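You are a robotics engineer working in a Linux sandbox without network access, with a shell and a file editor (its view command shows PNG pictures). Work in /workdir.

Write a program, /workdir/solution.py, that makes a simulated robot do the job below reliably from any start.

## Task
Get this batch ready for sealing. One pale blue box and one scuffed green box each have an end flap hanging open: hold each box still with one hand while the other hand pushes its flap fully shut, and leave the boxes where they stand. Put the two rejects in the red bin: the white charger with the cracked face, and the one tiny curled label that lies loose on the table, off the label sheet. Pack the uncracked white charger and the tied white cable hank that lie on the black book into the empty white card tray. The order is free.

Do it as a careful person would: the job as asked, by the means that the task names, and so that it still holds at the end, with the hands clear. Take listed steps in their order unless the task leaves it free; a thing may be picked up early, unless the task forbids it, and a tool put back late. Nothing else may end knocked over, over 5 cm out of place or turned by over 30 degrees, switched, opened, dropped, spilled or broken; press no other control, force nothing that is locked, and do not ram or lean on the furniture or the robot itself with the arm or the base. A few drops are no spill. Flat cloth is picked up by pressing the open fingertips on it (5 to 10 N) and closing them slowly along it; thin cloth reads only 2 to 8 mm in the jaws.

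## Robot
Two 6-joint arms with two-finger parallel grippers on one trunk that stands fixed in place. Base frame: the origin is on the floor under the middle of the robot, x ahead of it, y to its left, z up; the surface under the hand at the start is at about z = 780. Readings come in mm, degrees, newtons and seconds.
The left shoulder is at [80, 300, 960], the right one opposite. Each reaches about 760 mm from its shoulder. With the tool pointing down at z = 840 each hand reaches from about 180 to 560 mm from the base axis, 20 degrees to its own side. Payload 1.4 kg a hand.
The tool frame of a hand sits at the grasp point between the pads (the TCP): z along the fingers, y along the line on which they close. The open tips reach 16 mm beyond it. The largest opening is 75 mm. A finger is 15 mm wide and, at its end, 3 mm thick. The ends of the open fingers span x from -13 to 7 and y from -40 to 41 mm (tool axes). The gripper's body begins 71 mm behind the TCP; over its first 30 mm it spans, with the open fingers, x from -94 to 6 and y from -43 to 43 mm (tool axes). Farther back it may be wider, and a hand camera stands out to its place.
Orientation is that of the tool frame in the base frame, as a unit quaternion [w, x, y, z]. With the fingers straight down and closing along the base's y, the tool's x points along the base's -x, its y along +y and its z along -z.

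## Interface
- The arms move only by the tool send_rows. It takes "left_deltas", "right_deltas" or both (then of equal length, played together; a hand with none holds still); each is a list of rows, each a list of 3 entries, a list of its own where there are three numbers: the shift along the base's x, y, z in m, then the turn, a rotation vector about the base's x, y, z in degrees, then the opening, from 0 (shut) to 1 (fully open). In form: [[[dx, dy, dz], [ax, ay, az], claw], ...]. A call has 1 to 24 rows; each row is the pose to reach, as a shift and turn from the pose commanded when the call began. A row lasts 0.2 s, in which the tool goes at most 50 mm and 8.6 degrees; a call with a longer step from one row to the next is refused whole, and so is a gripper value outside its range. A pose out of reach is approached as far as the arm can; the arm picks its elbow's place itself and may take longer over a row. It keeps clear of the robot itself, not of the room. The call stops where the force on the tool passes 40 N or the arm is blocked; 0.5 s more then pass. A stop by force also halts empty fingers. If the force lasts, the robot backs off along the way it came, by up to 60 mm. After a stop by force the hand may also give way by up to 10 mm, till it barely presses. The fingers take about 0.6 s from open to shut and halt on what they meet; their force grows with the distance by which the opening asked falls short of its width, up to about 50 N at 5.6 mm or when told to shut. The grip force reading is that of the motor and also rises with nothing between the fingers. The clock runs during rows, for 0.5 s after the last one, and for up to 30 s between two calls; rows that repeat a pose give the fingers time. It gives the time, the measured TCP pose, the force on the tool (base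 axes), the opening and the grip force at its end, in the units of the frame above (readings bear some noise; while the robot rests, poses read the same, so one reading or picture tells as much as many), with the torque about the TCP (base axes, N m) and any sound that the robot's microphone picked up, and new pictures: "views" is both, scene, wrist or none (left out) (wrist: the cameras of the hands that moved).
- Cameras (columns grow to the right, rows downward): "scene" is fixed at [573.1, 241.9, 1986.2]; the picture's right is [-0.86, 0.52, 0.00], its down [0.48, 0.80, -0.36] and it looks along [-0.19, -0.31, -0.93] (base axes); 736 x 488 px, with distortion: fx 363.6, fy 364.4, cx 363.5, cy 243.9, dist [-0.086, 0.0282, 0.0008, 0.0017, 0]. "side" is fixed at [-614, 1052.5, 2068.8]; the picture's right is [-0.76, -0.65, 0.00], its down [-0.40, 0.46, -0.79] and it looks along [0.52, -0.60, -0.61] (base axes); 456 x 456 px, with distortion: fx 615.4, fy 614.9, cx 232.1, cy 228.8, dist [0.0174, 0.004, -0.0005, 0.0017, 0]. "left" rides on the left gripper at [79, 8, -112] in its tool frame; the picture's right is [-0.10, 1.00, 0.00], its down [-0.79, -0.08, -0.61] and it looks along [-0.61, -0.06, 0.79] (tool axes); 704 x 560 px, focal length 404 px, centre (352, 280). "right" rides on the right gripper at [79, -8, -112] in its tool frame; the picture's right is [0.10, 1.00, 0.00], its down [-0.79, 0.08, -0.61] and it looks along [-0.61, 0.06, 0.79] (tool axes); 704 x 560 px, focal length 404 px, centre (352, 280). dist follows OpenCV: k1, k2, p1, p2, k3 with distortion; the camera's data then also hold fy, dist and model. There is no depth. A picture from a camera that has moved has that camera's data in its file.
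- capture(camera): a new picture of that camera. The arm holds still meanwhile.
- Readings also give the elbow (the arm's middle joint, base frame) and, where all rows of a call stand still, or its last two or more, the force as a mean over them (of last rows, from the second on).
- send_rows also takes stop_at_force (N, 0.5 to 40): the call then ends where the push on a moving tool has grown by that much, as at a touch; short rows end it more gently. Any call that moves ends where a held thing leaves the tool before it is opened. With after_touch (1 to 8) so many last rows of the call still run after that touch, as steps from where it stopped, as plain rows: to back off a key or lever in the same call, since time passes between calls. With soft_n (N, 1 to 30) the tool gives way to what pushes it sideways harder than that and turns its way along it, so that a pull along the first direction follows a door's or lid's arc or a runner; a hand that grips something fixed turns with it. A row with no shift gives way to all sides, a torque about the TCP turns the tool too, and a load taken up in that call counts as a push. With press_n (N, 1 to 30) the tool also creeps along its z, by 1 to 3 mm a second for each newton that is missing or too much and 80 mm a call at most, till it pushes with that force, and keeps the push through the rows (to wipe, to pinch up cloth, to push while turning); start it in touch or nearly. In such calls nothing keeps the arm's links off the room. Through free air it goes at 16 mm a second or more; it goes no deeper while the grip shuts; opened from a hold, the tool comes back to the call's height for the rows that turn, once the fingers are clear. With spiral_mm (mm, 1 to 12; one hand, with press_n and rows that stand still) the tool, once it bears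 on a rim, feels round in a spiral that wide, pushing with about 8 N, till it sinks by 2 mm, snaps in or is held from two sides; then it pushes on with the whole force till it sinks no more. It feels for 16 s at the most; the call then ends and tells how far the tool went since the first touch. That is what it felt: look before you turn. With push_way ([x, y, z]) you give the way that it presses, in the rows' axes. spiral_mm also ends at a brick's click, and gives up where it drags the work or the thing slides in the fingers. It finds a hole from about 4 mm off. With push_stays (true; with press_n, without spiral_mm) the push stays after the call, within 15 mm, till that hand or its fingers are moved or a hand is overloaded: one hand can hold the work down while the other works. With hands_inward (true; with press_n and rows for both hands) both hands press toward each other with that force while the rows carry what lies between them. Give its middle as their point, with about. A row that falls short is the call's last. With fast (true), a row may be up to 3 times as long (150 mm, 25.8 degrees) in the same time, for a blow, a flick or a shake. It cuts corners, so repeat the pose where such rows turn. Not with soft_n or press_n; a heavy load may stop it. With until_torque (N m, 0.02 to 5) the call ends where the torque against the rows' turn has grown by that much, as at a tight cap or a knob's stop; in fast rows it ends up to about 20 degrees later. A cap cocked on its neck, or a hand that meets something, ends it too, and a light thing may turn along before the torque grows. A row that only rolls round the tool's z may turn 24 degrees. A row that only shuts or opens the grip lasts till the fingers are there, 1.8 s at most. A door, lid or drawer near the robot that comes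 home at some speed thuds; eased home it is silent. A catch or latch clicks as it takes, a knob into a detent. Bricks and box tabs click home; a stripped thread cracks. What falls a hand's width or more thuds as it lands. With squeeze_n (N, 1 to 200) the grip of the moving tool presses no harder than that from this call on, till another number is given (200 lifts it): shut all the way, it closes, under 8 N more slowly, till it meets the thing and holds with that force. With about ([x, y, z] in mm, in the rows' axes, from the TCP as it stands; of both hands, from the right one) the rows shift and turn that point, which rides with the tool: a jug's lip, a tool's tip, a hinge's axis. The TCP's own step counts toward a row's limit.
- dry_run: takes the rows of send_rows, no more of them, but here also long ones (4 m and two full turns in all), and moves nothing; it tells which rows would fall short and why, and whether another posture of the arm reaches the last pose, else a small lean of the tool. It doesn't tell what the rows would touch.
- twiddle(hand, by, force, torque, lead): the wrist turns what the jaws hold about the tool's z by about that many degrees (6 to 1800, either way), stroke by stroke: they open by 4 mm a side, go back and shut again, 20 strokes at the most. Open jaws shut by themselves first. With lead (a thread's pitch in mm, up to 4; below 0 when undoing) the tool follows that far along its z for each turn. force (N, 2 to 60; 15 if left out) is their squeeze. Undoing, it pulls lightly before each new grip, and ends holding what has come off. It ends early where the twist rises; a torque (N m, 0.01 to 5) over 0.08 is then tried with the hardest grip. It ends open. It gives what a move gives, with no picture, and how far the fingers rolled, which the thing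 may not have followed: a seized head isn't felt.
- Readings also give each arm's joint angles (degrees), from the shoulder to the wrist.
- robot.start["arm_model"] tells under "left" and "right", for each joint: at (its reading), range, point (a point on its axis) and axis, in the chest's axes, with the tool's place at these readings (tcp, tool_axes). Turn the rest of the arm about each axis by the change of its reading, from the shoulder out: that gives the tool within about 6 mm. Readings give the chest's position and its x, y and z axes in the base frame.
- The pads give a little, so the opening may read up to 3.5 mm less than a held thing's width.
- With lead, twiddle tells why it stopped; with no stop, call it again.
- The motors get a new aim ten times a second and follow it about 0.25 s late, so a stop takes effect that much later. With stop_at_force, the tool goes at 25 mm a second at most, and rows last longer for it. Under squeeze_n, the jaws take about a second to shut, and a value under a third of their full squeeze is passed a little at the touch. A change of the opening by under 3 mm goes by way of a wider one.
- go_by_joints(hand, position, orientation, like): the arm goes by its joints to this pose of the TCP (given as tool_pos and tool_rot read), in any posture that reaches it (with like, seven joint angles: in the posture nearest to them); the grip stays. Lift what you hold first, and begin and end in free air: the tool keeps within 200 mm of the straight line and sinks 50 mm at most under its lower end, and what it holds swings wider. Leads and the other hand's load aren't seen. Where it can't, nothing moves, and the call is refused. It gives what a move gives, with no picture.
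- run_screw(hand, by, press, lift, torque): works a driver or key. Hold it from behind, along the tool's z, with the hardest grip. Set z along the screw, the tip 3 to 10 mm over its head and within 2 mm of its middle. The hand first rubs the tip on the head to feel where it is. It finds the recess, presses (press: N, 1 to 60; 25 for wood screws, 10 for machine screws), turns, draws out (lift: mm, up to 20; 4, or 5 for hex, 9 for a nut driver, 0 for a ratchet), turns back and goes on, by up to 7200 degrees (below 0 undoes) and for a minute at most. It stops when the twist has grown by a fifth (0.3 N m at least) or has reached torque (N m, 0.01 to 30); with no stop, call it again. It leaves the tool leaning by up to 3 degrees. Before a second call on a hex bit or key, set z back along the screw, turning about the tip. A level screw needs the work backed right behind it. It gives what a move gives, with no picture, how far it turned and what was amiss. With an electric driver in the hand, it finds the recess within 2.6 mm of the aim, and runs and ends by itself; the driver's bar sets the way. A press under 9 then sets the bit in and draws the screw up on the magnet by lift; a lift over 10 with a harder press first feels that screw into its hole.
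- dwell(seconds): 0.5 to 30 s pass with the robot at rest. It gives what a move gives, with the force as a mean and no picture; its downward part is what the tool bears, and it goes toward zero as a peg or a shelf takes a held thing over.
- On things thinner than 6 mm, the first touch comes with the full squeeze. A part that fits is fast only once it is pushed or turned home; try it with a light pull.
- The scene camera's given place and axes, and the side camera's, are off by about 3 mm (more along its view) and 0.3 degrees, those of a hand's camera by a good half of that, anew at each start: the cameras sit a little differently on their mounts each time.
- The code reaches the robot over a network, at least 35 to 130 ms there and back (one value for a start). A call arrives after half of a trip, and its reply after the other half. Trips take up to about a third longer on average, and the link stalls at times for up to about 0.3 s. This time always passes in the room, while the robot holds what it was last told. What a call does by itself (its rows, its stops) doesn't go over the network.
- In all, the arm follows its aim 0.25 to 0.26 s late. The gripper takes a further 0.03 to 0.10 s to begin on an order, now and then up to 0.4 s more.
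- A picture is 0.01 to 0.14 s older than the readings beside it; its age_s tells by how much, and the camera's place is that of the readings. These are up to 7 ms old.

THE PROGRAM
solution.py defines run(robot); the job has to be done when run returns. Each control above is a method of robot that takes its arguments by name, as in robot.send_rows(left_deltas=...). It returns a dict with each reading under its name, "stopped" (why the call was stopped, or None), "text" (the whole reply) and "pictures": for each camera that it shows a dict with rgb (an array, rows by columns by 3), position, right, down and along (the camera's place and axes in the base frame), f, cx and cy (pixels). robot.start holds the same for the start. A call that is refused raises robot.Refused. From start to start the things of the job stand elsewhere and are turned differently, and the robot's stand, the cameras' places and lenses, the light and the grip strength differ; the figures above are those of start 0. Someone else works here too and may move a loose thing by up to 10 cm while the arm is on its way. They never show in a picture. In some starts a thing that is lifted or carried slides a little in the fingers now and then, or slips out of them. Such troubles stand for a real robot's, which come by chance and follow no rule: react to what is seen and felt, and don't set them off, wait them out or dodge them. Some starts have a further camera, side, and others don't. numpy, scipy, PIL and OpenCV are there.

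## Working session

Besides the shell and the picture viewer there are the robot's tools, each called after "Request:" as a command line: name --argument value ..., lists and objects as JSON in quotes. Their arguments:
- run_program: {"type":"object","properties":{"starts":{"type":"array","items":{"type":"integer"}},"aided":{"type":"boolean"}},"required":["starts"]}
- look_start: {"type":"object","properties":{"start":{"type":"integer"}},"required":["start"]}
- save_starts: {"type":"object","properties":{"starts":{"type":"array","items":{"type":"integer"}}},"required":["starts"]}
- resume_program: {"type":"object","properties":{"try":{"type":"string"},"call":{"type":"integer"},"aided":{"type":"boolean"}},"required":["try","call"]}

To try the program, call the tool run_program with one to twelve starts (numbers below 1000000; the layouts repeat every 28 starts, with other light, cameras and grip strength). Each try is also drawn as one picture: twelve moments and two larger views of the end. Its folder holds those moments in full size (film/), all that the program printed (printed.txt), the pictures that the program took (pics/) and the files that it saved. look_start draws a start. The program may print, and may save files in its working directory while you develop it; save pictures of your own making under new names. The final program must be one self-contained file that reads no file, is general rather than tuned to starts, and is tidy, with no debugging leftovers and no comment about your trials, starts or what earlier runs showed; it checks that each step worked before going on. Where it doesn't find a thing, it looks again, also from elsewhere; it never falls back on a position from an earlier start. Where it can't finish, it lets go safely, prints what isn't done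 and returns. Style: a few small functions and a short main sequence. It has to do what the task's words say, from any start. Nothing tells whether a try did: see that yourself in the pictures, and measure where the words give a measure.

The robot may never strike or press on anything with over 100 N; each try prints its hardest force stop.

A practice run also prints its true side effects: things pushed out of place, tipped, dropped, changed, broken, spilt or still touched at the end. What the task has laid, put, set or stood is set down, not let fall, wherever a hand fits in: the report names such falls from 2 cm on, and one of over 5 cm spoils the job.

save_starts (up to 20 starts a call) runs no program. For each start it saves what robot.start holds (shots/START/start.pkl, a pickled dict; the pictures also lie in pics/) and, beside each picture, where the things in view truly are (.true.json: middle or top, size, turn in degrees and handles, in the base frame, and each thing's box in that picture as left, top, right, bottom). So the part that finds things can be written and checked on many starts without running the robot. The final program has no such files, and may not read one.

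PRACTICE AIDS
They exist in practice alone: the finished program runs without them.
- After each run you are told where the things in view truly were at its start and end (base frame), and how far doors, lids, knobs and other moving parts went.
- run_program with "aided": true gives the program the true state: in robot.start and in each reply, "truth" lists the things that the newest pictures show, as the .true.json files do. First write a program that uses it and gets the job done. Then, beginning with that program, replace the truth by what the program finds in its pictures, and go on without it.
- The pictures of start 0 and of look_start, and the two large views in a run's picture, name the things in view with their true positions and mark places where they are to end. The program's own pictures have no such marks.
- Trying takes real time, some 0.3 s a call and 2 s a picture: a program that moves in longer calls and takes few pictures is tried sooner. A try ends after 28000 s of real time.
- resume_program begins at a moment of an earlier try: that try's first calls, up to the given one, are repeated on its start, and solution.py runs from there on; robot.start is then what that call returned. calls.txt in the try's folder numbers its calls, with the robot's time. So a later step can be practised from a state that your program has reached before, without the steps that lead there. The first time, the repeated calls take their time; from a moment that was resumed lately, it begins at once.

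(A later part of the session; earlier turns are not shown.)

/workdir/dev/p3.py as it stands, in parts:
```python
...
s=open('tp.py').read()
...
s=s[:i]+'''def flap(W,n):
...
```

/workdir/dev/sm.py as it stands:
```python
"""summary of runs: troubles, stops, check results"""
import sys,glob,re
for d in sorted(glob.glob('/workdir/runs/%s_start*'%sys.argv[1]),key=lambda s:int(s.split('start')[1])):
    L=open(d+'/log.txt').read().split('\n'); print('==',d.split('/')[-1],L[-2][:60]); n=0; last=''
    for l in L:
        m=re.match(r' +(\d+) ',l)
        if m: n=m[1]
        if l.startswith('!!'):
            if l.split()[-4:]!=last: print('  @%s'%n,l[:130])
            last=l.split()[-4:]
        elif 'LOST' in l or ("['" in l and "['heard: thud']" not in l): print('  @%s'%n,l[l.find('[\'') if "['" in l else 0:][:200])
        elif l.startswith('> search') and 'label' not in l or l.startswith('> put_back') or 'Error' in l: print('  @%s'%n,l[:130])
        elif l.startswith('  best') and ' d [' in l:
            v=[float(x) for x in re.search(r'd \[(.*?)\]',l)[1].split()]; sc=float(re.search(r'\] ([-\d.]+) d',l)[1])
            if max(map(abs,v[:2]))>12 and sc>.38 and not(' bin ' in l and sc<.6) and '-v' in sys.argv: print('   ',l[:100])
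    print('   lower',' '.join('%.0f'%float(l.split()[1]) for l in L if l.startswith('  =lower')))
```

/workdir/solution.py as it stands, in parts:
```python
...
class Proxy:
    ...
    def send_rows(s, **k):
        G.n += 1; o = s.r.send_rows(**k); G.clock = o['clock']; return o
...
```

```bash
cd /workdir/dev; python3 sm.py 013 | cut -c1-170 | head -220; cat ds.py mont.py ed.py l1.py
```

```text
== 013_start1 END calls 519 clock 1138.5 cpu 385
  @68 !! set_down right bin the label does not show in the bin
  @99 !! search right label the label was not found
  @242 !! set_down left tray the tray is no longer where it was
  @256 !! set_down left tray the tray does not show at one place
  @278 > put_back left @279
  @294 !! plan_hold left blue box the left hand has no way there
  @391 !! search right label the label was not found
  @505 !! plan_route left the left hand finds no free way
  @505 > put_back left @506
   lower -1 1 -2 -2 -1 1 -2 -1 -2 1
== 013_start3 END calls 311 clock 636.8 cpu 170
  @118 !! pick_up left charger tray the charger is no longer where it was
  @221 !! shut_flap blue box the flap of the blue box does not show shut
  @229 !! plan_push left blue box the left hand has no way there
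  @233 !! shut_flap blue box the two hands do not fit at the blue box
  @233 !! plan_push left blue box the left hand has no way there
  @233 !! shut_flap blue box the two hands do not fit at the blue box
  @233 !! plan_hold right green box the right hand has no way there
  @272 !! pick_up left charger tray the charger is no longer where it was
  @311 !! plan_push left blue box the left hand has no way there
  @311 !! shut_flap blue box the two hands do not fit at the blue box
  @311 !! plan_push left blue box the left hand has no way there
  @311 !! shut_flap blue box the two hands do not fit at the blue box
  @311 !! plan_push left blue box the left hand has no way there
  @311 !! shut_flap blue box the two hands do not fit at the blue box
  @311 !! plan_push left blue box the left hand has no way there
  @311 !! shut_flap blue box the two hands do not fit at the blue box
   lower 0 -0 -2 -1 1 2
== 013_start4 END calls 658 clock 1438.1 cpu 362
  @66 !! set_down right bin the label does not show in the bin
  @96 !! search right label the label was not found
  @239    239 LOST [506.6 237.2 892.2] 0.0 None t_width: 53.1
  @239 !! pick_up left hank tray the hank slipped from the fingers
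  @248 !! pick_up left hank tray the hank is no longer where it was
  @252 > search left hank @253
  @256 > search left hank @257
  @267 > search left hank @268
  @272 > search left hank @273
  @276 > search left hank @277
  @280 > search left hank @281
  @282 !! pick_up left hank tray the hank does not show at one place
  @285 !! plan_hold left blue box the left hand has no way there
  @319 !! shut_flap blue box the flap of the blue box does not show shut
  @326 !! plan_hold left blue box the left hand has no way there
  @362 !! shut_flap blue box the flap of the blue box does not show shut
  @370 !! plan_hold left blue box the left hand has no way there
  @385 !! shut_flap blue box the blue box has moved
  @394 !! plan_hold left blue box the left hand has no way there
  @488 !! search right label the label was not found
  @596 !! pick_up left hank tray the hank is no longer where it was
  @600 > search left hank @601
  @600 !! plan_route left the left hand finds no free way
  @614 > search left hank @615
  @618 > search left hank @619
  @622 > search left hank @623
  @624 !! pick_up left hank tray the hank does not show at one place
  @626 > search left hank @627
  @630 > search left hank @631
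  @634 > search left hank @635
  @638 > search left hank @639
  @642 > search left hank @643
  @646 > search left hank @647
  @650 > search left hank @651
  @654 > search left hank @655
   lower 0 0 -2 1 0 3 -1
== 013_start5 END calls 575 clock 1300.2 cpu 332
  @65 !! set_down right bin the label does not show in the bin
  @95 !! search right label the label was not found
  @281 !! shut_flap blue box the flap of the blue box does not show shut
  @297 !! hold_down right blue box the right hand does not bear on the blue box
  @342 !! plan_hold right green box the right hand has no way there
  @405 !! search right label the label was not found
  @514 !! hold_down right blue box the right hand does not bear on the blue box
   lower -2 -1 -0 1 1 2 1 2
== 013_start6 END calls 627 clock 1375.9 cpu 405
  @64 !! set_down right bin the label does not show in the bin
  @94 !! search right label the label was not found
  @205    205 LOST [491.9 314.9 893.5] 0.0 stopped in row 15 (left hand): the held thing left the tool; the commanded pose is now the measured one 
  @205 !! pick_up left charger tray the charger slipped from the fingers
  @263 !! set_down left tray the hand met something over the tray
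  @265 !! plan_set_down left tray the left hand has no way there
  @265 > put_back left @265
  @291 ['left hand out of reach, approached as far as the arm can: row 1 (row 1: the arm would meet the other arm; short by 4.0 mm and 1.0 degrees)']
  @307 ['left hand out of reach, approached as far as the arm can: row 14 (row 14: the arm would meet the other arm; short by 3.0 mm and 0.0 degrees)']
  @308 ['left hand out of reach, approached as far as the arm can: row 1 (row 1: the arm would meet the other arm; short by 19.0 mm and 0.0 degrees)']
  @308 !! push_home left blue box the left hand does not get there
  @309 ['right hand out of reach, approached as far as the arm can: row 1 (row 1: the arm would meet the other arm; short by 4.0 mm and 1.0 degrees)']
  @316 !! plan_push right blue box the right hand has no way there
  @341 ['left hand out of reach, approached as far as the arm can: row 20 (row 20: the arm would meet the other arm; short by 6.0 mm and 0.0 degrees)']
  @343 !! shut_flap blue box the flap of the blue box does not show shut
  @350 !! plan_hold left blue box the left hand has no way there
  @380 !! shut_flap blue box the flap of the blue box does not show shut
  @388 !! plan_hold left blue box the left hand has no way there
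  @402 !! shut_flap blue box the blue box has moved
  @407 !! plan_hold right green box the right hand has no way there
  @473 !! search right label the label was not found
  @580 !! plan_route left the left hand finds no free way
  @580 > put_back left @581
  @595 !! plan_hold left blue box the left hand has no way there
   lower -0 1 -3 2 -1 0 1 -2 25 -1 -1 0
== 013_start7 END calls 418 clock 897.4 cpu 276
  @64 !! set_down right bin the label does not show in the bin
  @93 !! search right label the label was not found
  @242 !! set_down left tray the tray does not show at one place
  @252 !! set_down left tray the tray is no longer where it was
  @312 !! plan_hold right green box the right hand has no way there
  @362 !! pick_up right label bin the label does not show at one place
   lower 0 -0 -4 0 1 1 2 -1
from tv import *
from mont import mont
import pickle,glob,json,os,re
def looks(run):
    """yields (record, picture, world)"""
    D='/workdir/runs/'+run; L=pickle.load(open(D+'/looks.pkl','rb'))
    F=sorted(f for f in glob.glob(D+'/pics/*.png') if not os.path.basename(f).startswith('000'))
    zero={l['cam']:l['arm']['zero'] for l in L if l['arm']}; eye={l['cam']:l['arm']['eye'] for l in L if l['arm']}
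    for l in L:
        if 'k' not in l: continue
        def get(l=l):
            f=F[l['k']]; assert l['cam'] in f,(f,l['cam'])
            d=json.load(open(f[:-4]+'.json')); d['rgb']=cv2.imread(f)[...,::-1].copy(); p=Picture(d); p.rgb=d['rgb']
            W=World(); W.__dict__.update(l['world'])
            if l['arm']:
                a=l['arm']; p.position,p.axes=eye[l['cam']]; p.tones-=zero[l['cam']]
                for h in hand_hulls(75 if not a['zero'].any() else a['width']): p.blank(h,4)
                if a['load']: ld=Load(*a['load'][:3],None); p.raw=p.tones.copy(); p.blank(corners(ld),14)
            p.position,p.axes=l['position'],l['axes']
            if not l['arm']: p.tones-=table_tone([p])
            return p,W
        yield l,get
def truth_of(run): return load_start(int(run.split('start')[1])%28)[1]
def rect(p,place,z,rx,ry,res):
    X,Y=np.meshgrid(np.arange(-rx,rx,res),np.arange(-ry,ry,res))
    P=np.stack([X,Y,0*X],-1)@rot('z',place[2]).T+(*place[:2],z); uv=p.project(P).astype(np.float32)-.5
    return cv2.remap(p.rgb[...,::-1].copy(),uv[...,0],uv[...,1],cv2.INTER_CUBIC)
def bests(run,name):
    o={}
    for l in open('/workdir/runs/%s/log.txt'%run):
        m=re.match(r'  best (\d+) %s \[(.*?)\] ([-\d.]+)'%name,l)
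        if m: o.setdefault(int(m[1]),(np.array(m[2].split(),float),float(m[3])))
    return o
import sys,cv2,numpy as np,os
def mont(files,out,cols=2,w=704,gamma=1,crop=None):
    ims=[]
    for f in files:
        im=cv2.imread(f) if isinstance(f,str) else f
        if crop: im=im[crop[2]:crop[3],crop[0]:crop[1]]
        sc=w/im.shape[1]
        im=cv2.resize(im,(w,int(im.shape[0]*sc)),interpolation=cv2.INTER_AREA if sc<1 else cv2.INTER_CUBIC)
        g=.7 if isinstance(f,str) and f.endswith('png') else gamma
        im=(255*(im/255.)**g).astype(np.uint8)
        if isinstance(f,str): cv2.putText(im,(f.split('/')[0][-10:]+' ' if 'start' in f.split('/')[0] else '')+os.path.basename(f)[:-4],(5,16),0,0.5,(0,255,255),1)
        ims.append(im)
    rows=[]
    for i in range(0,len(ims),cols):
        r=ims[i:i+cols]; h=max(x.shape[0] for x in r); c=np.zeros((h,w*cols,3),np.uint8)
        for k,x in enumerate(r): c[:x.shape[0],k*w:k*w+w]=x
        rows.append(c)
    cv2.imwrite(out,np.vstack(rows))
if __name__=='__main__':
    a=sys.argv[3:]; crop=None
    if ',' in a[0]: crop=list(map(int,a.pop(0).split(',')))
    mont(a,'/workdir/m.png',int(sys.argv[1]),int(sys.argv[2]),crop=crop)
import os
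def sub(p,a,b,n=1):
    p=os.path.join('/workdir/src',p); s=open(p).read(); assert a in s,(p,a); open(p,'w').write(s.replace(a,b) if n==0 else s.replace(a,b,n))
def func(p,name,new):
    """replace a top-level function or a method"""
    import re
    p=os.path.join('/workdir/src',p); s=open(p).read()
    m=re.search(r'^( *)def %s\('%name,s,re.M); assert m,name
    ind=m.group(1); e=re.compile(r'\n+(?= {0,%d}[^ \n])'%len(ind)).search(s,s.index('\n',m.end()))
    end=e.start() if e else len(s.rstrip('\n'))
    new=new.strip('\n')
    if not new: s=s[:m.start()]+s[end:].lstrip('\n')
    else: s=s[:m.start()]+new+s[end:]
    open(p,'w').write(s)
from ds import *
ims=[]
for s in (1,4,5,7,3,6):
    run='013_start%d'%s; T=open('/workdir/runs/%s/log.txt'%run).read(); n0=int(re.search(r'> set_down right bin @(\d+)',T)[1])
    L=[(l,g) for l,g in looks(run) if l['cam']=='right']; i=[l['n'] for l,g in L].index(n0)
    for l,g in [L[k] for k in (i-1,i,i+2,i+3,i+4,i+5,i+6,i+8)]:
        p,W=g(); im=(255*(p.rgb[...,::-1]/255)**.65).astype(np.uint8)
        x=352 if l['arm']['width']<30 else 352; h=60 if l['arm']['width']<30 else 130
        im=cv2.resize(im[232-h:232+h,x-h:x+h] if l['n']>=n0 else im[130:270,282:422],(220,220),interpolation=cv2.INTER_CUBIC); cv2.putText(im,'%d %d'%(s,l['n']),(5,20),0,.6,(0,255,255),2); ims.append(im)
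mont(ims,'/workdir/m.png',8,220)
```

```bash
cd /workdir; ls; ls runs runs/013_start1 | head -60; python3 - <<'E'
import json,glob
f=sorted(glob.glob('shots/1/**/*scene*.true.json',recursive=True))[0]
for t in json.load(open(f)) if isinstance(json.load(open(f)),list) else json.load(open(f))['things']: print(t)
E
sed -n '/> pick_up right label/,/!! set_down right bin/p' runs/013_start1/log.txt | cut -c1-170
```

```text
dev
m.png
m0.png
m1.png
m2.png
m3.png
m4.png
pics
runs
shots
solution.py
src
src_v1
start0
tab.py
runs:
003_start0
004_start0
004_start21
004_start25
007_start0
008_start0
009_start0
010_start0
011_start1
011_start2
011_start3
011_start4
012_start0
013_start1
013_start3
013_start4
013_start5
013_start6
013_start7

runs/013_start1:
calls.txt
film
film.png
log.txt
looks.pkl
pics
printed.txt
solution.py
v005.jpg
v008.jpg
v010.jpg
v014.jpg
v017.jpg
v023.jpg
v026.jpg
v029.jpg
v031.jpg
v035.jpg
v037.jpg
v039.jpg
v049.jpg
v054.jpg
v057.jpg
v069.jpg
v075.jpg
v078.jpg
v080.jpg
v082.jpg
v084.jpg
v087.jpg
v090.jpg
v093.jpg
v096.jpg
v098.jpg
v100.jpg
v107.jpg
v110.jpg
v112.jpg
{'name': 'unsealed speaker box', 'centre': [570.0, -160.0, 811.0], 'size': [83.0, 133.0, 61.0], 'yaw': -90.0, 'tilt': 0, 'foot_top_z': [780.0, 841.0], 'box': [358, 244, 414, 314]}
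{'name': 'flap of the unsealed speaker box', 'centre': [479.0, -160.0, 801.0], 'handles': [[458.0, -160.0, 816.0]], 'moves': 'turns', 'axis': [0.0, -1.0, 0.0], 'pivot': [504.0, -160.0, 780.0], 'now': 51.4, 'shut_open': [0.0, 70.0], 'box': [352, 230, 387, 259]}
{'name': 'scuffed charger box', 'centre': [420.0, 10.0, 799.0], 'size': [117.0, 151.0, 37.0], 'yaw': 0.0, 'tilt': 0, 'foot_top_z': [780.0, 817.0], 'box': [388, 168, 463, 235]}
{'name': 'flap of the scuffed charger box', 'centre': [420.0, -78.0, 802.0], 'handles': [[420.0, -89.0, 794.0]], 'moves': 'turns', 'axis': [-1.0, 0.0, 0.0], 'pivot': [420.0, -65.0, 815.0], 'now': 47.6, 'shut_open': [0.0, 70.0], 'box': [380, 189, 406, 235]}
{'name': 'cracked wall charger', 'centre': [597.0, -421.0, 793.0], 'size': [46.0, 70.0, 26.0], 'yaw': -81.0, 'tilt': 0, 'foot_top_z': [780.0, 806.0], 'box': [272, 316, 302, 349]}
{'name': 'reject bin', 'top': [548.0, -615.0, 784.0], 'size': [136.0, 221.0], 'yaw': 123.0}
{'name': 'curled stray label', 'centre': [480.0, -300.0, 780.0], 'size': [12.0, 9.0, 0.0], 'yaw': -90.0, 'tilt': 0, 'foot_top_z': [780.0, 780.0]}
{'name': 'wall charger', 'centre': [533.0, 371.0, 806.0], 'size': [46.0, 70.0, 26.0], 'yaw': -149.0, 'tilt': 0, 'foot_top_z': [793.0, 819.0], 'box': [558, 177, 584, 205]}
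{'name': 'card tray inside', 'top': [570.0, 138.0, 782.0], 'size': [104.0, 118.0], 'yaw': 3.0}
{'name': 'tied cable hank', 'centre': [590.0, 284.0, 801.0], 'size': [26.0, 88.0, 16.0], 'yaw': -67.0, 'tilt': 0, 'foot_top_z': [793.0, 809.0], 'box': [538, 209, 567, 235]}
{'name': 'curled stray label end', 'centre': [474.0, -300.0, 784.0], 'moves': 'turns', 'axis': [0.0, -1.0, 0.0], 'pivot': [476.0, -300.0, 780.0], 'now': -64.0, 'shut_open': [0.0, 90.0]}
{'name': 'tally book', 'centre': [550.0, 320.0, 786.0], 'size': [155.0, 210.0, 13.0], 'yaw': 0.0, 'tilt': 0, 'foot_top_z': [780.0, 793.0], 'box': [506, 166, 606, 247]}
{'name': 'rear flap of the scuffed charger box', 'centre': [420.0, 84.0, 796.0], 'handles': [[420.0, 86.0, 783.0]], 'moves': 'turns', 'axis': [1.0, 0.0, 0.0], 'pivot': [420.0, 85.0, 815.0], 'now': 0.0, 'shut_open': [0.0, 70.0]}
{'name': 'card tray', 'centre': [570.0, 138.0, 793.0], 'size': [109.0, 122.0, 27.0], 'yaw': 3.0, 'tilt': 0, 'foot_top_z': [780.0, 807.0], 'box': [464, 207, 530, 267]}
{'name': 'seal label', 'centre': [696.0, -269.0, 811.0], 'size': [12.0, 9.0, 0.0], 'yaw': 97.0, 'tilt': 90, 'foot_top_z': [806.0, 815.0]}
{'name': 'flap of the sealed charger box marked b', 'centre': [698.0, -269.0, 799.0], 'handles': [[697.0, -269.0, 812.0]], 'moves': 'turns', 'axis': [0.12, -0.99, 0.0], 'pivot': [697.0, -269.0, 780.0], 'now': 0.0, 'shut_open': [0.0, 70.0]}
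> pick_up right label bin @35
  plan_grasp right label [ 479.  -298.9  797. ] head 81 tilt -0 lean 0 w 20 cost 7 slack 19 0.3s
    36 100.8 r 16 [ 479.  -298.9  892. ] err [ 0.9 -0.5 -0.1] 0.8 F [0.4 0.2 1.7] w 20.0  
  look 37 right True 1.00/17 jump [-0.1  0.1  0.2] 0.0
  best 37 label [ 480.9 -301.6  -89.6] 0.56 d [ 0.8 -0.5  9. ] 1.1s
    38 104.6 r 2 [ 479.4 -299.6  820.1] err [0.4 0.6 0.8] 0.3 F [0.6 0.2 0.8] w 20.0  
  look 39 right True 1.00/8 jump [-0.4  0.1  0.6] 0.1
  best 39 label [ 481.1 -301.2  -90.4] 0.55 d [ 0.2  0.4 -0.8] 0.9s
    40 106.9 r 1 [ 479.6 -299.2  808.1] err [ 0.9  0.7 -0.4] 0.6 F [ 0.3 -0.8  2.4] w 20.0 G 
    41 108.0 r 1 [ 479.6 -299.2  802.5] err [-0.8  0.4 -0.8] 0.1 F [-7.3 -1.4 -0.1] w 20.0 G 
    42 108.8 r 1 [ 479.6 -299.2  797. ] err [-2.7 -1.1 -0.8] 0.9 F [-7.3 -0.8  0.7] w 20.0 G 
    43 109.5 r 1 [ 479.6 -299.2  796.2] err [-2.4 -0.8  0. ] 0.7 F [-4.1  0.3  0.9] w 20.0 G 
    44 110.5 r 1 [ 479.6 -299.2  796.2] err [-2.2  0.8 -0.3] 0.3 F [-5.  -0.7  2.7] w 20.0 G 
    45 111.3 r 1 [ 479.6 -299.2  796. ] err [ 0.7 -0.8  0.3] 0.5 F [2.4 1.2 2.8] w 20.0 G 
  =lower -0.756089794810805
    46 112.2 r 1 [ 480.4 -300.   796.2] err [3.9 1.  0.9] 0.9 F [-0.9  0.7  0.3] w 0.0  
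    47 115.4 r 4 [ 479.6 -299.2  892. ] err [ -1.3  -0.5 -12.2] 1.0 F [ 0.5  0.1 -2.9] w 0.0  
    48 116.2 r 1 [ 479.6 -299.2  892. ] err [0.7 0.2 0.7] 0.2 F [-1.4 -1.  -2.3] w 0.0  
  look 49 right True 1.00/23 jump [-0.3  0.2 -0.1] 0.1
  best 49 label [ 479.  -271.3   11.8] 0.05 d  1.0s
> set_down right bin @49
  plan_set_down right bin [ 575.1 -615.5  804.3] head -147 tilt -10 lean 16 w 16 cost 28 slack 4 3.3s
    51 129.9 r 40 [ 530.4 -588.7  969.3] err [0.6 2.  9.8] 0.9 F [-4.6  4.4 -1.2] w 0.0  
    52 130.7 r 1 [ 530.4 -588.7  969.3] err [ 2.1 -1.2 -6.5] 0.6 F [11.5 -8.3  3.8] w 0.0  
    53 131.5 r 1 [ 530.4 -588.7  969.3] err [ 0.1 -0.2 -3.2] 0.5 F [ 6.8 -4.5  1.9] w 0.0  
  best 54 bin [ 537.9 -626.4  122.7] 0.99 d [-14.  -8.  -0.] 0.2s
  best 54 bin [ 550.9 -617.4  122.7] 0.99 d [-1.  1.  0.] 0.1s
  look 54 right True 1.00/32 jump [ 0.3 -0.2 -0.6] 0.7
    55 133.4 r 2 [ 540.4 -594.1  944.3] err [-1.7 -0.2 13.4] 1.6 F [ 5.4 -4.   2.8] w 0.0  
    56 134.2 r 1 [ 540.4 -594.1  944.3] err [-0.6  0.1 -1.6] 0.3 F [0.2 0.1 0.9] w 0.0  
  best 57 bin [ 533.4 -627.8  303. ] 1.00 d [-18. -10. 180.] 0.2s
  best 57 bin [ 552.4 -614.8  123. ] 0.99 d [1. 3. 0.] 0.0s
  look 57 right True 1.00/17 jump [0. 0. 0.] 0.0
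    58 135.8 r 1 [ 545.1 -596.6  932.3] err [-1.7  1.  -2.1] 0.6 F [-7.8  4.7 -1.4] w 0.0 G 
    59 136.6 r 1 [ 545.1 -596.6  930.2] err [ 0.1 -0.4 -0.1] 0.1 F [-11.8   7.5  -2.8] w 0.0 G 
    60 138.6 r 1 [ 556.1 -602.1  900.3] err [ 0.3 -0.7  1. ] 0.2 F [ 1.9 -1.8  1.9] w 0.0 G 
    61 140.8 r 1 [ 574.6 -614.7  868.3] err [0.5 0.3 0.6] 0.4 F [-7.5  5.9 -0.7] w 0.0 G 
    62 142.8 r 1 [ 574.6 -614.7  836.3] err [ 2.7 -1.3  4.3] 0.5 F [ 0.6 -2.1  2.5] w 0.0 G 
    63 143.7 r 1 [ 574.6 -614.7  836.3] err [-0.7  0.5 -5.6] 0.3 F [ 5.2 -4.4  1.6] w 0.0 G 
    64 145.5 r 1 [ 574.6 -614.7  804.3] err [-0.2 -1.2  4.6] 0.3 F [ 1.8 -1.1  1.1] w 0.0 G 
    65 146.3 r 1 [ 574.6 -614.7  804.3] err [0.5 0.  1.1] 0.2 F [0.7 0.  1.2] w 0.0 G 
  =lower 1.0809157121396993
    66 147.3 r 1 [ 575.1 -614.7  805.3] err [1.1 0.3 0.2] 0.3 F [-0.2  0.2  1.2] w 15.9  
    67 152.6 r 6 [ 529.6 -588.2  969.3] err [  0.1   0.7 -16.4] 0.8 F [ 2.9 -1.9 -0.4] w 15.9  
    68 153.4 r 1 [ 529.6 -588.2  969.3] err [-1.2  2.  -2.4] 0.6 F [-3.9  3.7 -4.4] w 15.9  
  look 69 right True 0.81/27 jump [ 0.   0.1 -0.3] 0.2
  =lies_there False
!! set_down right bin the label does not show in the bin
```

```bash
cd /workdir/dev; python3 l1.py
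```

```text
(no output)
```

View /workdir/m.png

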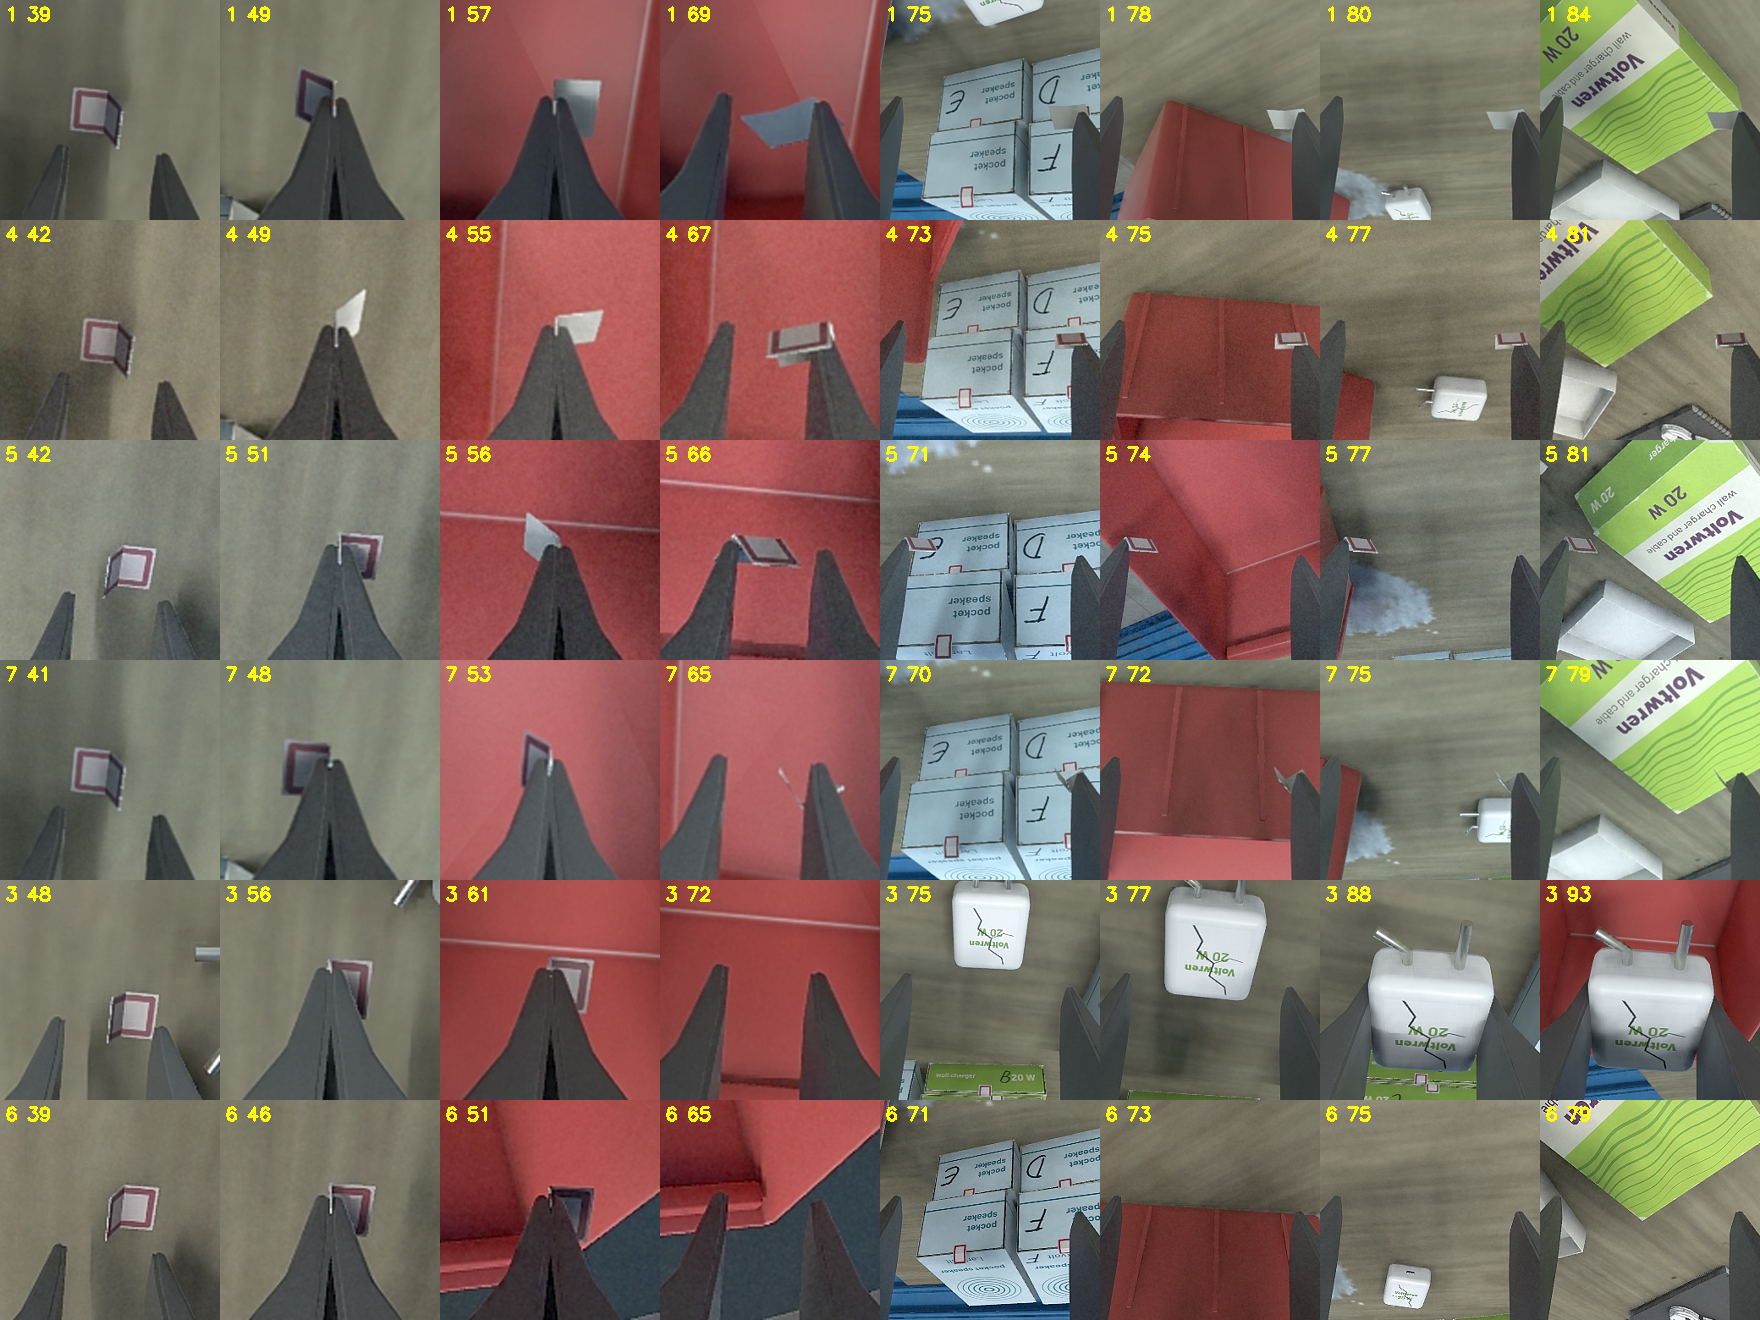

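```bash
cd /workdir; for r in 011_start1 011_start2 011_start3 011_start4 013_start3 013_start4 013_start5 013_start6 013_start7; do echo == $r; sed -n '/> pick_up right label/,/> set_down right bin/p' runs/$r/log.txt | grep -v look | grep -B3 -m1 ' w 0.0\| w 0.[0-9]' | cut -c1-130; grep -m1 'plan_grasp right label' runs/$r/log.txt; done; head -60 runs/013_start1/calls.txt | tail -18 | cut -c1-200
```

```text
== 011_start1
    42  91.6 r 1 [ 477.6 -305.1  808.1] err [0.6 0.  0.7] 0.3 F [1.3 0.6 2.4] w 20.0 G 
    43  92.6 r 1 [ 477.6 -305.1  802.5] err [-0.6 -0.  -1.4] 0.4 F [-0.8  0.4  1. ] w 20.0 G 
    44  93.4 r 1 [ 477.6 -305.1  797. ] err [-0.3  0.3 -1. ] 0.3 F [ 1.  -0.1  1.4] w 20.0 G 
    45  94.4 r 1 [ 477.3 -304.8  796. ] err [ 2.  -0.4  1.5] 0.5 F [0.8 0.7 2.1] w 0.0  
  plan_grasp right label [ 477.4 -304.4  797. ] head -87 tilt -0 lean 0 w 20 cost 7 slack 36 0.3s
== 011_start2
    37  85.0 r 1 [ 381.4 -198.2  808.1] err [0.1 0.2 0.4] 0.4 F [-0.1 -0.1  0.6] w 19.7 G 
    38  86.0 r 1 [ 381.4 -198.2  802.5] err [ 0.5 -0.   0.6] 0.2 F [-0.3  0.6  2. ] w 19.7 G 
    39  86.9 r 1 [ 381.4 -198.2  797. ] err [-0.3  1.   0.2] 0.2 F [3.4 0.9 0.5] w 19.7 G 
    40  87.9 r 1 [ 381.  -197.2  797.2] err [ 1.7 -0.5  0.3] 0.5 F [2.  0.1 0.3] w 0.0  
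  plan_grasp right label [ 380.7 -197.8  797. ] head 88 tilt -0 lean 0 w 20 cost 6 slack 48 0.3s
== 011_start3
== 011_start4
    43  96.1 r 1 [ 476.7 -346.   802.5] err [-1.3 -0.5 -0.7] 0.4 F [-0.8  0.9  0.3] w 20.5 G 
    44  97.1 r 1 [ 476.7 -346.   797. ] err [-2.9  0.  -0.2] 0.7 F [-4.3  0.4  2.1] w 20.5 G 
    45  97.9 r 1 [ 476.7 -346.   796.8] err [-0.7 -0.2  0.1] 0.5 F [ 0.9 -0.6  1. ] w 20.5 G 
    46  99.0 r 1 [ 476.  -346.1  796.9] err [2.5 0.1 0.5] 0.5 F [-1.8  0.4 -0.7] w 0.0  
  plan_grasp right label [ 477.9 -346.1  797. ] head 88 tilt -0 lean 0 w 20 cost 7 slack 27 0.3s
== 013_start3
    51 119.4 r 1 [ 423.8 -252.   802.5] err [-1.4  0.1 -1.2] 0.6 F [-1.2  0.4  1.6] w 20.3 G 
    52 120.2 r 1 [ 423.8 -252.   797.5] err [-0.8  0.3  0.3] 0.2 F [-0.5  0.6  0.7] w 20.3 G 
  =lower 0.30138455210624215
    53 121.3 r 1 [ 423.  -251.7  797.8] err [ 0.7 -0.3  0.3] 0.2 F [-6.7  0.6  1.3] w 0.0  
  plan_grasp right label [ 422.9 -256.1  797.5] head -81 tilt -15 lean 0 w 20 cost 31 slack 17 0.8s
== 013_start4
    44 113.5 r 1 [ 477.6 -346.9  802.5] err [-0.6  0.1  0.6] 0.2 F [-0.4 -0.5  1.6] w 20.5 G 
    45 114.5 r 1 [ 477.6 -346.9  797. ] err [ 1.  -0.2  0.4] 0.3 F [ 0.5 -1.   1.2] w 20.5 G 
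  =lower 0.41217335875353456
    46 115.5 r 1 [ 478.7 -347.2  797.4] err [0.4 0.3 0.2] 0.5 F [0.  0.9 3.8] w 0.0  
  plan_grasp right label [ 477.8 -348.3  797. ] head 88 tilt -0 lean 0 w 20 cost 7 slack 24 0.3s
== 013_start5
    46 109.2 r 1 [ 427.9 -251.9  797. ] err [-3.5 -0.6 -2. ] 1.0 F [-5.4 -0.3  2.5] w 20.0 G 
    47 109.9 r 1 [ 427.9 -251.9  795. ] err [ 1.4  0.3 -0.2] 0.4 F [-4.4 -1.1  1.6] w 20.0 G 
  =lower -2.1774051334725755
    48 110.9 r 1 [ 429.3 -251.6  794.8] err [ 0.6 -0.5  1.6] 0.4 F [-0.7 -0.5  5.6] w 0.0  
  plan_grasp right label [ 429.5 -254.1  797. ] head -80 tilt -0 lean 0 w 20 cost 7 slack 24 0.3s
== 013_start6
    41 105.8 r 1 [ 430.  -347.3  802.5] err [ 0.6 -0.6  1.2] 0.1 F [-1.2 -0.4  1.4] w 19.6 G 
    42 106.7 r 1 [ 430.  -347.3  797. ] err [-0.3  0.6 -0.3] 0.1 F [ 0.1 -0.9  0.8] w 19.6 G 
  =lower -0.2652775685958204
    43 107.7 r 1 [ 429.8 -346.7  796.7] err [ 1.6 -0.2  0.6] 0.7 F [-0.2 -1.5  1.7] w 0.0  
  plan_grasp right label [ 430.  -348.3  797. ] head -92 tilt -0 lean 0 w 20 cost 7 slack 24 0.3s
== 013_start7
    43 107.3 r 1 [ 427.6 -301.   802.5] err [0.6 0.7 1.8] 0.3 F [-0.9  0.2  1.7] w 19.6 G 
    44 108.3 r 1 [ 427.6 -301.   797. ] err [0.6 0.1 0.2] 0.3 F [3.3 1.  1.2] w 19.6 G 
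  =lower 0.2397244671702765
    45 109.3 r 1 [ 428.2 -300.9  797.2] err [ 0.6 -0.4 -0.4] 0.3 F [-1.5  0.7  2.7] w 0.0  
  plan_grasp right label [ 427.  -299.6  797. ] head 86 tilt -0 lean 0 w 20 cost 7 slack 25 0.3s
43 109.5 s send_rows
44 110.5 s send_rows
45 111.3 s send_rows
46 112.2 s send_rows
47 115.4 s send_rows
48 116.2 s send_rows
49 116.2 s capture
50 126.1 s send_rows
51 129.9 s send_rows
52 130.7 s send_rows
53 131.5 s send_rows
54 131.6 s capture
55 133.4 s send_rows
56 134.2 s send_rows
57 134.3 s capture
58 135.8 s send_rows
59 136.6 s send_rows
60 138.6 s send_rows
```

```bash
cd /workdir; cat > dev/xh.py <<'E'
import numpy as np, cv2
np.set_printoptions(precision=1, suppress=True, linewidth=200)
class X:
    def __init__(s, robot, hand='right'): s.r=robot; s.h=hand; s.ims=[]; s.o=robot.start[hand+'_width']/75; s.last=robot.start
    def go(s, d=(0,0,0), o=None, n=1, a=(0,0,0), tag='', pic=True, hold=0, **k):
        if o is not None: s.o=o/75
        rows=[[[x*(i+1)/n/1000 for x in d],[x*(i+1)/n for x in a],s.o] for i in range(n)]
        return s.rows(rows+rows[-1:]*hold,tag,pic,**k)
    def rows(s, rows, tag='', pic=True, **k):
        r=s.r.send_rows(**{s.h+'_deltas':rows},views='wrist' if pic else 'none',**k); s.last=r
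        T=[(t['name'][-5:],t['centre'],t.get('tilt'),t.get('now')) for t in r.get('truth',[]) if 'stray' in t['name']]
        print(tag,np.array(r[s.h+'_tool_pos']),'w',r[s.h+'_width'],'g',r[s.h+'_grasp_force'],'F',r[s.h+'_ft_force'],r['stopped'] or '',T)
        if pic:
            im=(255*(r['pictures'][s.h]['rgb'][...,::-1]/255)**.65).astype(np.uint8)
            im=cv2.resize(im[232-70:232+50,352-60:352+60],(200,200),interpolation=cv2.INTER_CUBIC); cv2.putText(im,tag,(5,20),0,.6,(0,255,255),2); s.ims.append(im)
        return r
    def done(s,cols=8):
        ims=s.ims+[np.zeros_like(s.ims[0])]*(-len(s.ims)%cols)
        cv2.imwrite('x.png',np.vstack([np.hstack(ims[i:i+cols]) for i in range(0,len(ims),cols)]))
E
cat dev/xh.py - > solution.py <<'E'
def run(robot):
    x=X(robot)
    x.go(tag='start')
    for o in (10,6,3,1.5,.4): x.go(o=o,tag='o%g'%o,hold=1)
    x.go((0,0,30),n=4,tag='up')
    for i in range(3): x.go((0,0,10),tag='up')
    x.go(o=0,tag='shut')
    for i in range(3): x.go((0,0,-10),tag='dn')
    x.go(o=16,tag='open')
    x.go((0,0,20),n=2,tag='up')
    x.done()
E
```

```text
(no output)
```

Request:
resume_program --try "013_start1" --call 45 --aided true

```text
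start 1: the program ran to its end; ended at 127 s after 16 calls; force stops 0; side effects: curled stray label was let fall 3 cm into its place; picture: runs/014_start1/film.png
truly, at the start (base frame, mm): unsealed speaker box middle [570.0, -160.0, 811.0], turned -90.0 degrees; flap of the unsealed speaker box middle [479.0, -160.0, 801.0], turned to 51.4 degrees (shut 0.0, open 70.0); scuffed charger box middle [420.0, 10.0, 799.0], turned 0.0 degrees; flap of the scuffed charger box middle [420.0, -78.0, 802.0], turned to 47.6 degrees (shut 0.0, open 70.0); cracked wall charger middle [597.0, -421.0, 793.0], turned -81.0 degrees; reject bin top [548.0, -615.0, 784.0], turned 123.0 degrees; curled stray label middle [480.0, -300.0, 780.0], turned -90.0 degrees; wall charger middle [533.0, 371.0, 806.0], turned -149.0 degrees; card tray inside top [570.0, 138.0, 782.0], turned 3.0 degrees; tied cable hank middle [590.0, 284.0, 801.0], turned -67.0 degrees; curled stray label end middle [474.0, -300.0, 784.0], turned to -64.0 degrees (shut 0.0, open 90.0); tally book middle [550.0, 320.0, 786.0], turned 0.0 degrees; rear flap of the scuffed charger box middle [420.0, 84.0, 796.0], turned to 0.0 degrees (shut 0.0, open 70.0); card tray middle [570.0, 138.0, 793.0], turned 3.0 degrees; seal label middle [696.0, -269.0, 811.0], turned 97.0 degrees; flap of the sealed charger box marked b middle [698.0, -269.0, 799.0], turned to 0.0 degrees (shut 0.0, open 70.0)
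truly, at the end (base frame, mm): unsealed speaker box middle [570.0, -160.0, 811.0], turned -90.0 degrees; flap of the unsealed speaker box middle [479.0, -160.0, 801.0], turned to 51.4 degrees (shut 0.0, open 70.0); scuffed charger box middle [420.0, 10.0, 799.0], turned 0.0 degrees; flap of the scuffed charger box middle [420.0, -78.0, 802.0], turned to 47.6 degrees (shut 0.0, open 70.0); cracked wall charger middle [597.0, -421.0, 793.0], turned -81.0 degrees; reject bin top [548.0, -615.0, 784.0], turned 123.0 degrees; curled stray label middle [481.0, -293.0, 780.0], turned -74.0 degrees; wall charger middle [533.0, 371.0, 806.0], turned -149.0 degrees; card tray inside top [570.0, 138.0, 782.0], turned 3.0 degrees; tied cable hank middle [590.0, 284.0, 801.0], turned -67.0 degrees; curled stray label end middle [489.0, -291.0, 781.0], turned to 4.6 degrees (shut 0.0, open 90.0); seal end of the sealed speaker box marked f middle [711.0, -382.0, 903.0], turned to 90.0 degrees (shut 0.0, open 90.0); sealed charger box marked b middle [772.0, -260.0, 798.0], turned 97.0 degrees; sealed charger box marked c middle [775.0, -263.0, 833.0], turned -84.0 degrees; sealed speaker box marked d middle [774.0, -372.0, 811.0], turned -83.0 degrees; sealed speaker box marked f middle [773.0, -376.0, 872.0], turned -86.0 degrees
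truly, parts that move: flap of the unsealed speaker box turns from 0 (shut) to 70 (open) degrees: 51.4 at the start, 51.4 to 51.4 on the way, 51.4 at the end; flap of the scuffed charger box turns from 0 (shut) to 70 (open) degrees: 47.6 at the start, 47.6 to 47.6 on the way, 47.6 at the end; curled stray label end turns from 0 (shut) to 90 (open) degrees: -64 at the start, -90.5 to 5.6 on the way, 4.6 at the end; rear flap of the scuffed charger box turns from 0 (shut) to 70 (open) degrees: 0 at the start, 0 to 0 on the way, 0 at the end; flap of the sealed charger box marked b turns from 0 (shut) to 70 (open) degrees: 0 at the start, 0 to 0 on the way, 0 at the end; seal end of the sealed speaker box marked f turns from 0 (shut) to 90 (open) degrees: 90 at the start, 90 to 90 on the way, 90 at the end; flap of the loosely sealed speaker box turns from 0 (shut) to 70 (open) degrees: -0 at the start, -0 to -0 on the way, -0 at the end; end of the label in the first column of the first  turns from 0 (shut) to 90 (open) degrees: -0 at the start, -0 to -0 on the way, -0 at the end
start [ 472.7 -299.5  795.5] w 20.0 g 0.4 F [1.0, 0.6, 2.2]  [('label', [480.0, -300.0, 780.0], 0, None), ('l end', [474.0, -300.0, 784.0], None, -64.3)]
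o10 [ 475.4 -298.9  795.5] w 10.0 g 0.3 F [-1.0, 0.9, 1.2]  [('label', [480.0, -300.0, 780.0], 0, None), ('l end', [474.0, -300.0, 784.0], None, -65.6)]
o6 [ 475.6 -299.2  795.5] w 5.4 g 0.1 F [-2.8, 0.1, 1.0]  [('label', [480.0, -300.0, 780.0], 0, None), ('l end', [475.0, -300.0, 785.0], None, -87.5)]
o3 [ 478.6 -299.8  795.6] w 12.2 g 0.1 F [-7.2, -0.3, 1.1]  [('label', [480.0, -300.0, 780.0], 0, None), ('l end', [476.0, -300.0, 785.0], None, -90.5)]
o1.5 [ 478.2 -298.7  796.5] w 1.9 g 0.1 F [0.0, -0.2, 1.9]  [('label', [484.0, -300.0, 780.0], 0, None), ('l end', [479.0, -300.0, 785.0], None, -90.3)]
o0.4 [ 479.9 -298.4  796.3] w 0.0 g 51.6 F [-1.7, 0.5, 1.7]  [('label', [486.0, -299.0, 781.0], 3, None)]
up [ 473.9 -299.   814.2] w 0.0 g 52.3 F [0.2, 0.4, -1.0]  []
up [ 474.6 -299.3  824.1] w 0.0 g 52.0 F [1.9, 0.9, -2.7]  []
up [ 473.6 -299.4  834. ] w 0.0 g 52.3 F [-0.6, -0.1, -1.9]  []
up [ 475.  -299.3  843.8] w 0.0 g 52.6 F [0.0, -0.2, -3.0]  []
shut [ 475.1 -299.2  843.8] w 0.0 g 52.0 F [0.4, -0.3, -2.4]  []
dn [ 478.6 -298.4  841.7] w 0.0 g 52.1 F [2.9, 1.0, 1.0]  []
dn [ 479.2 -298.9  836.5] w 0.0 g 52.1 F [2.7, 1.1, 2.4]  []
dn [ 479.4 -298.7  827.7] w 0.0 g 52.1 F [-0.2, 0.6, 1.8]  [('l end', [481.0, -301.0, 815.0], None, 5.6)]
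open [ 478.9 -298.7  826.7] w 15.9 g 0.0 F [1.2, 1.2, 2.2]  [('label', [481.0, -293.0, 780.0], 180, None), ('l end', [489.0, -291.0, 781.0], None, 4.6)]
up [ 473.7 -299.1  832.8] w 15.9 g 0.0 F [-0.7, -0.2, -3.5]  [('label', [481.0, -293.0, 780.0], 180, None), ('l end', [489.0, -291.0, 781.0], None, 4.6)]
```

View /workdir/runs/014_start1/x.png

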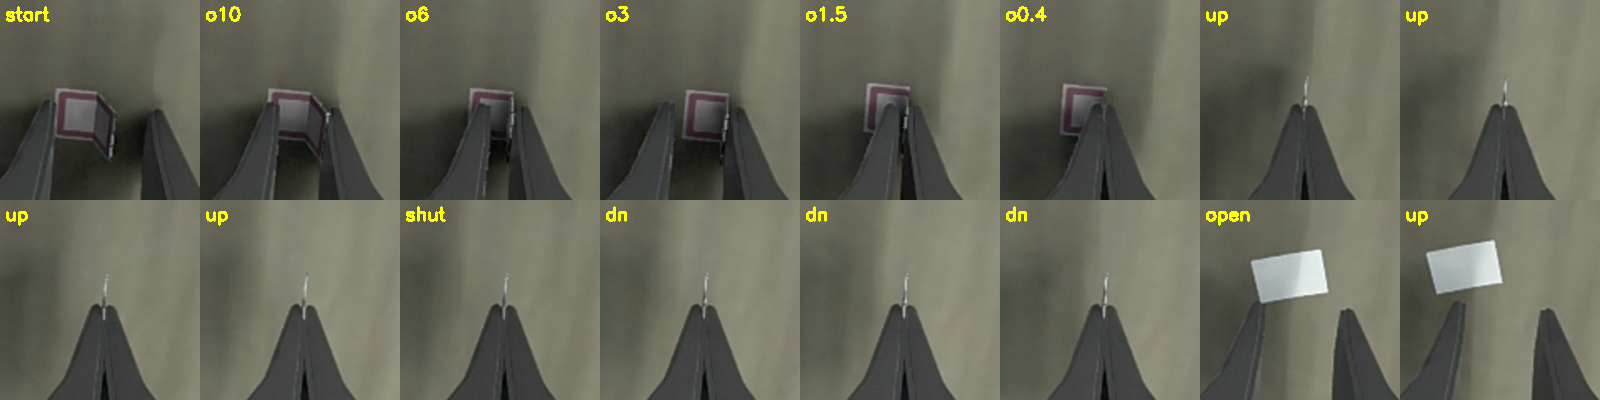

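```bash
cd /workdir; cat dev/xh.py - > solution.py <<'E'
def run(robot):
    x=X(robot)
    x.go(tag='start')
    x.go(o=4,tag='o4',hold=2)
    x.go(o=16,tag='o16',hold=2)
    x.go((0,0,15),n=2,tag='up',hold=2)
    o=x.o
    x.rows([[[0,0,z/1000],[0,0,0],o] for z in (15,0,15,0,15,0,0)],tag='shake',fast=True)
    x.rows([[[0,0,0],[0,0,a],o] for a in (20,0,20,0,20,0,0)],tag='twist',fast=True)
    x.go((0,0,-25),n=8,tag='press',stop_at_force=6)
    x.go((0,0,15),n=2,tag='up',hold=2)
    x.go(o=0,tag='shut',hold=2)
    x.go(o=16,tag='o16',hold=2)
    x.go((0,0,-25),n=8,tag='press',stop_at_force=6)
    x.go((-12,8,-3),n=4,tag='wipe')
    x.go((0,0,15),n=2,tag='up',hold=2)
    x.go((0,0,15),n=2,tag='up',hold=2)
    x.done()
E
```

```text
(no output)
```

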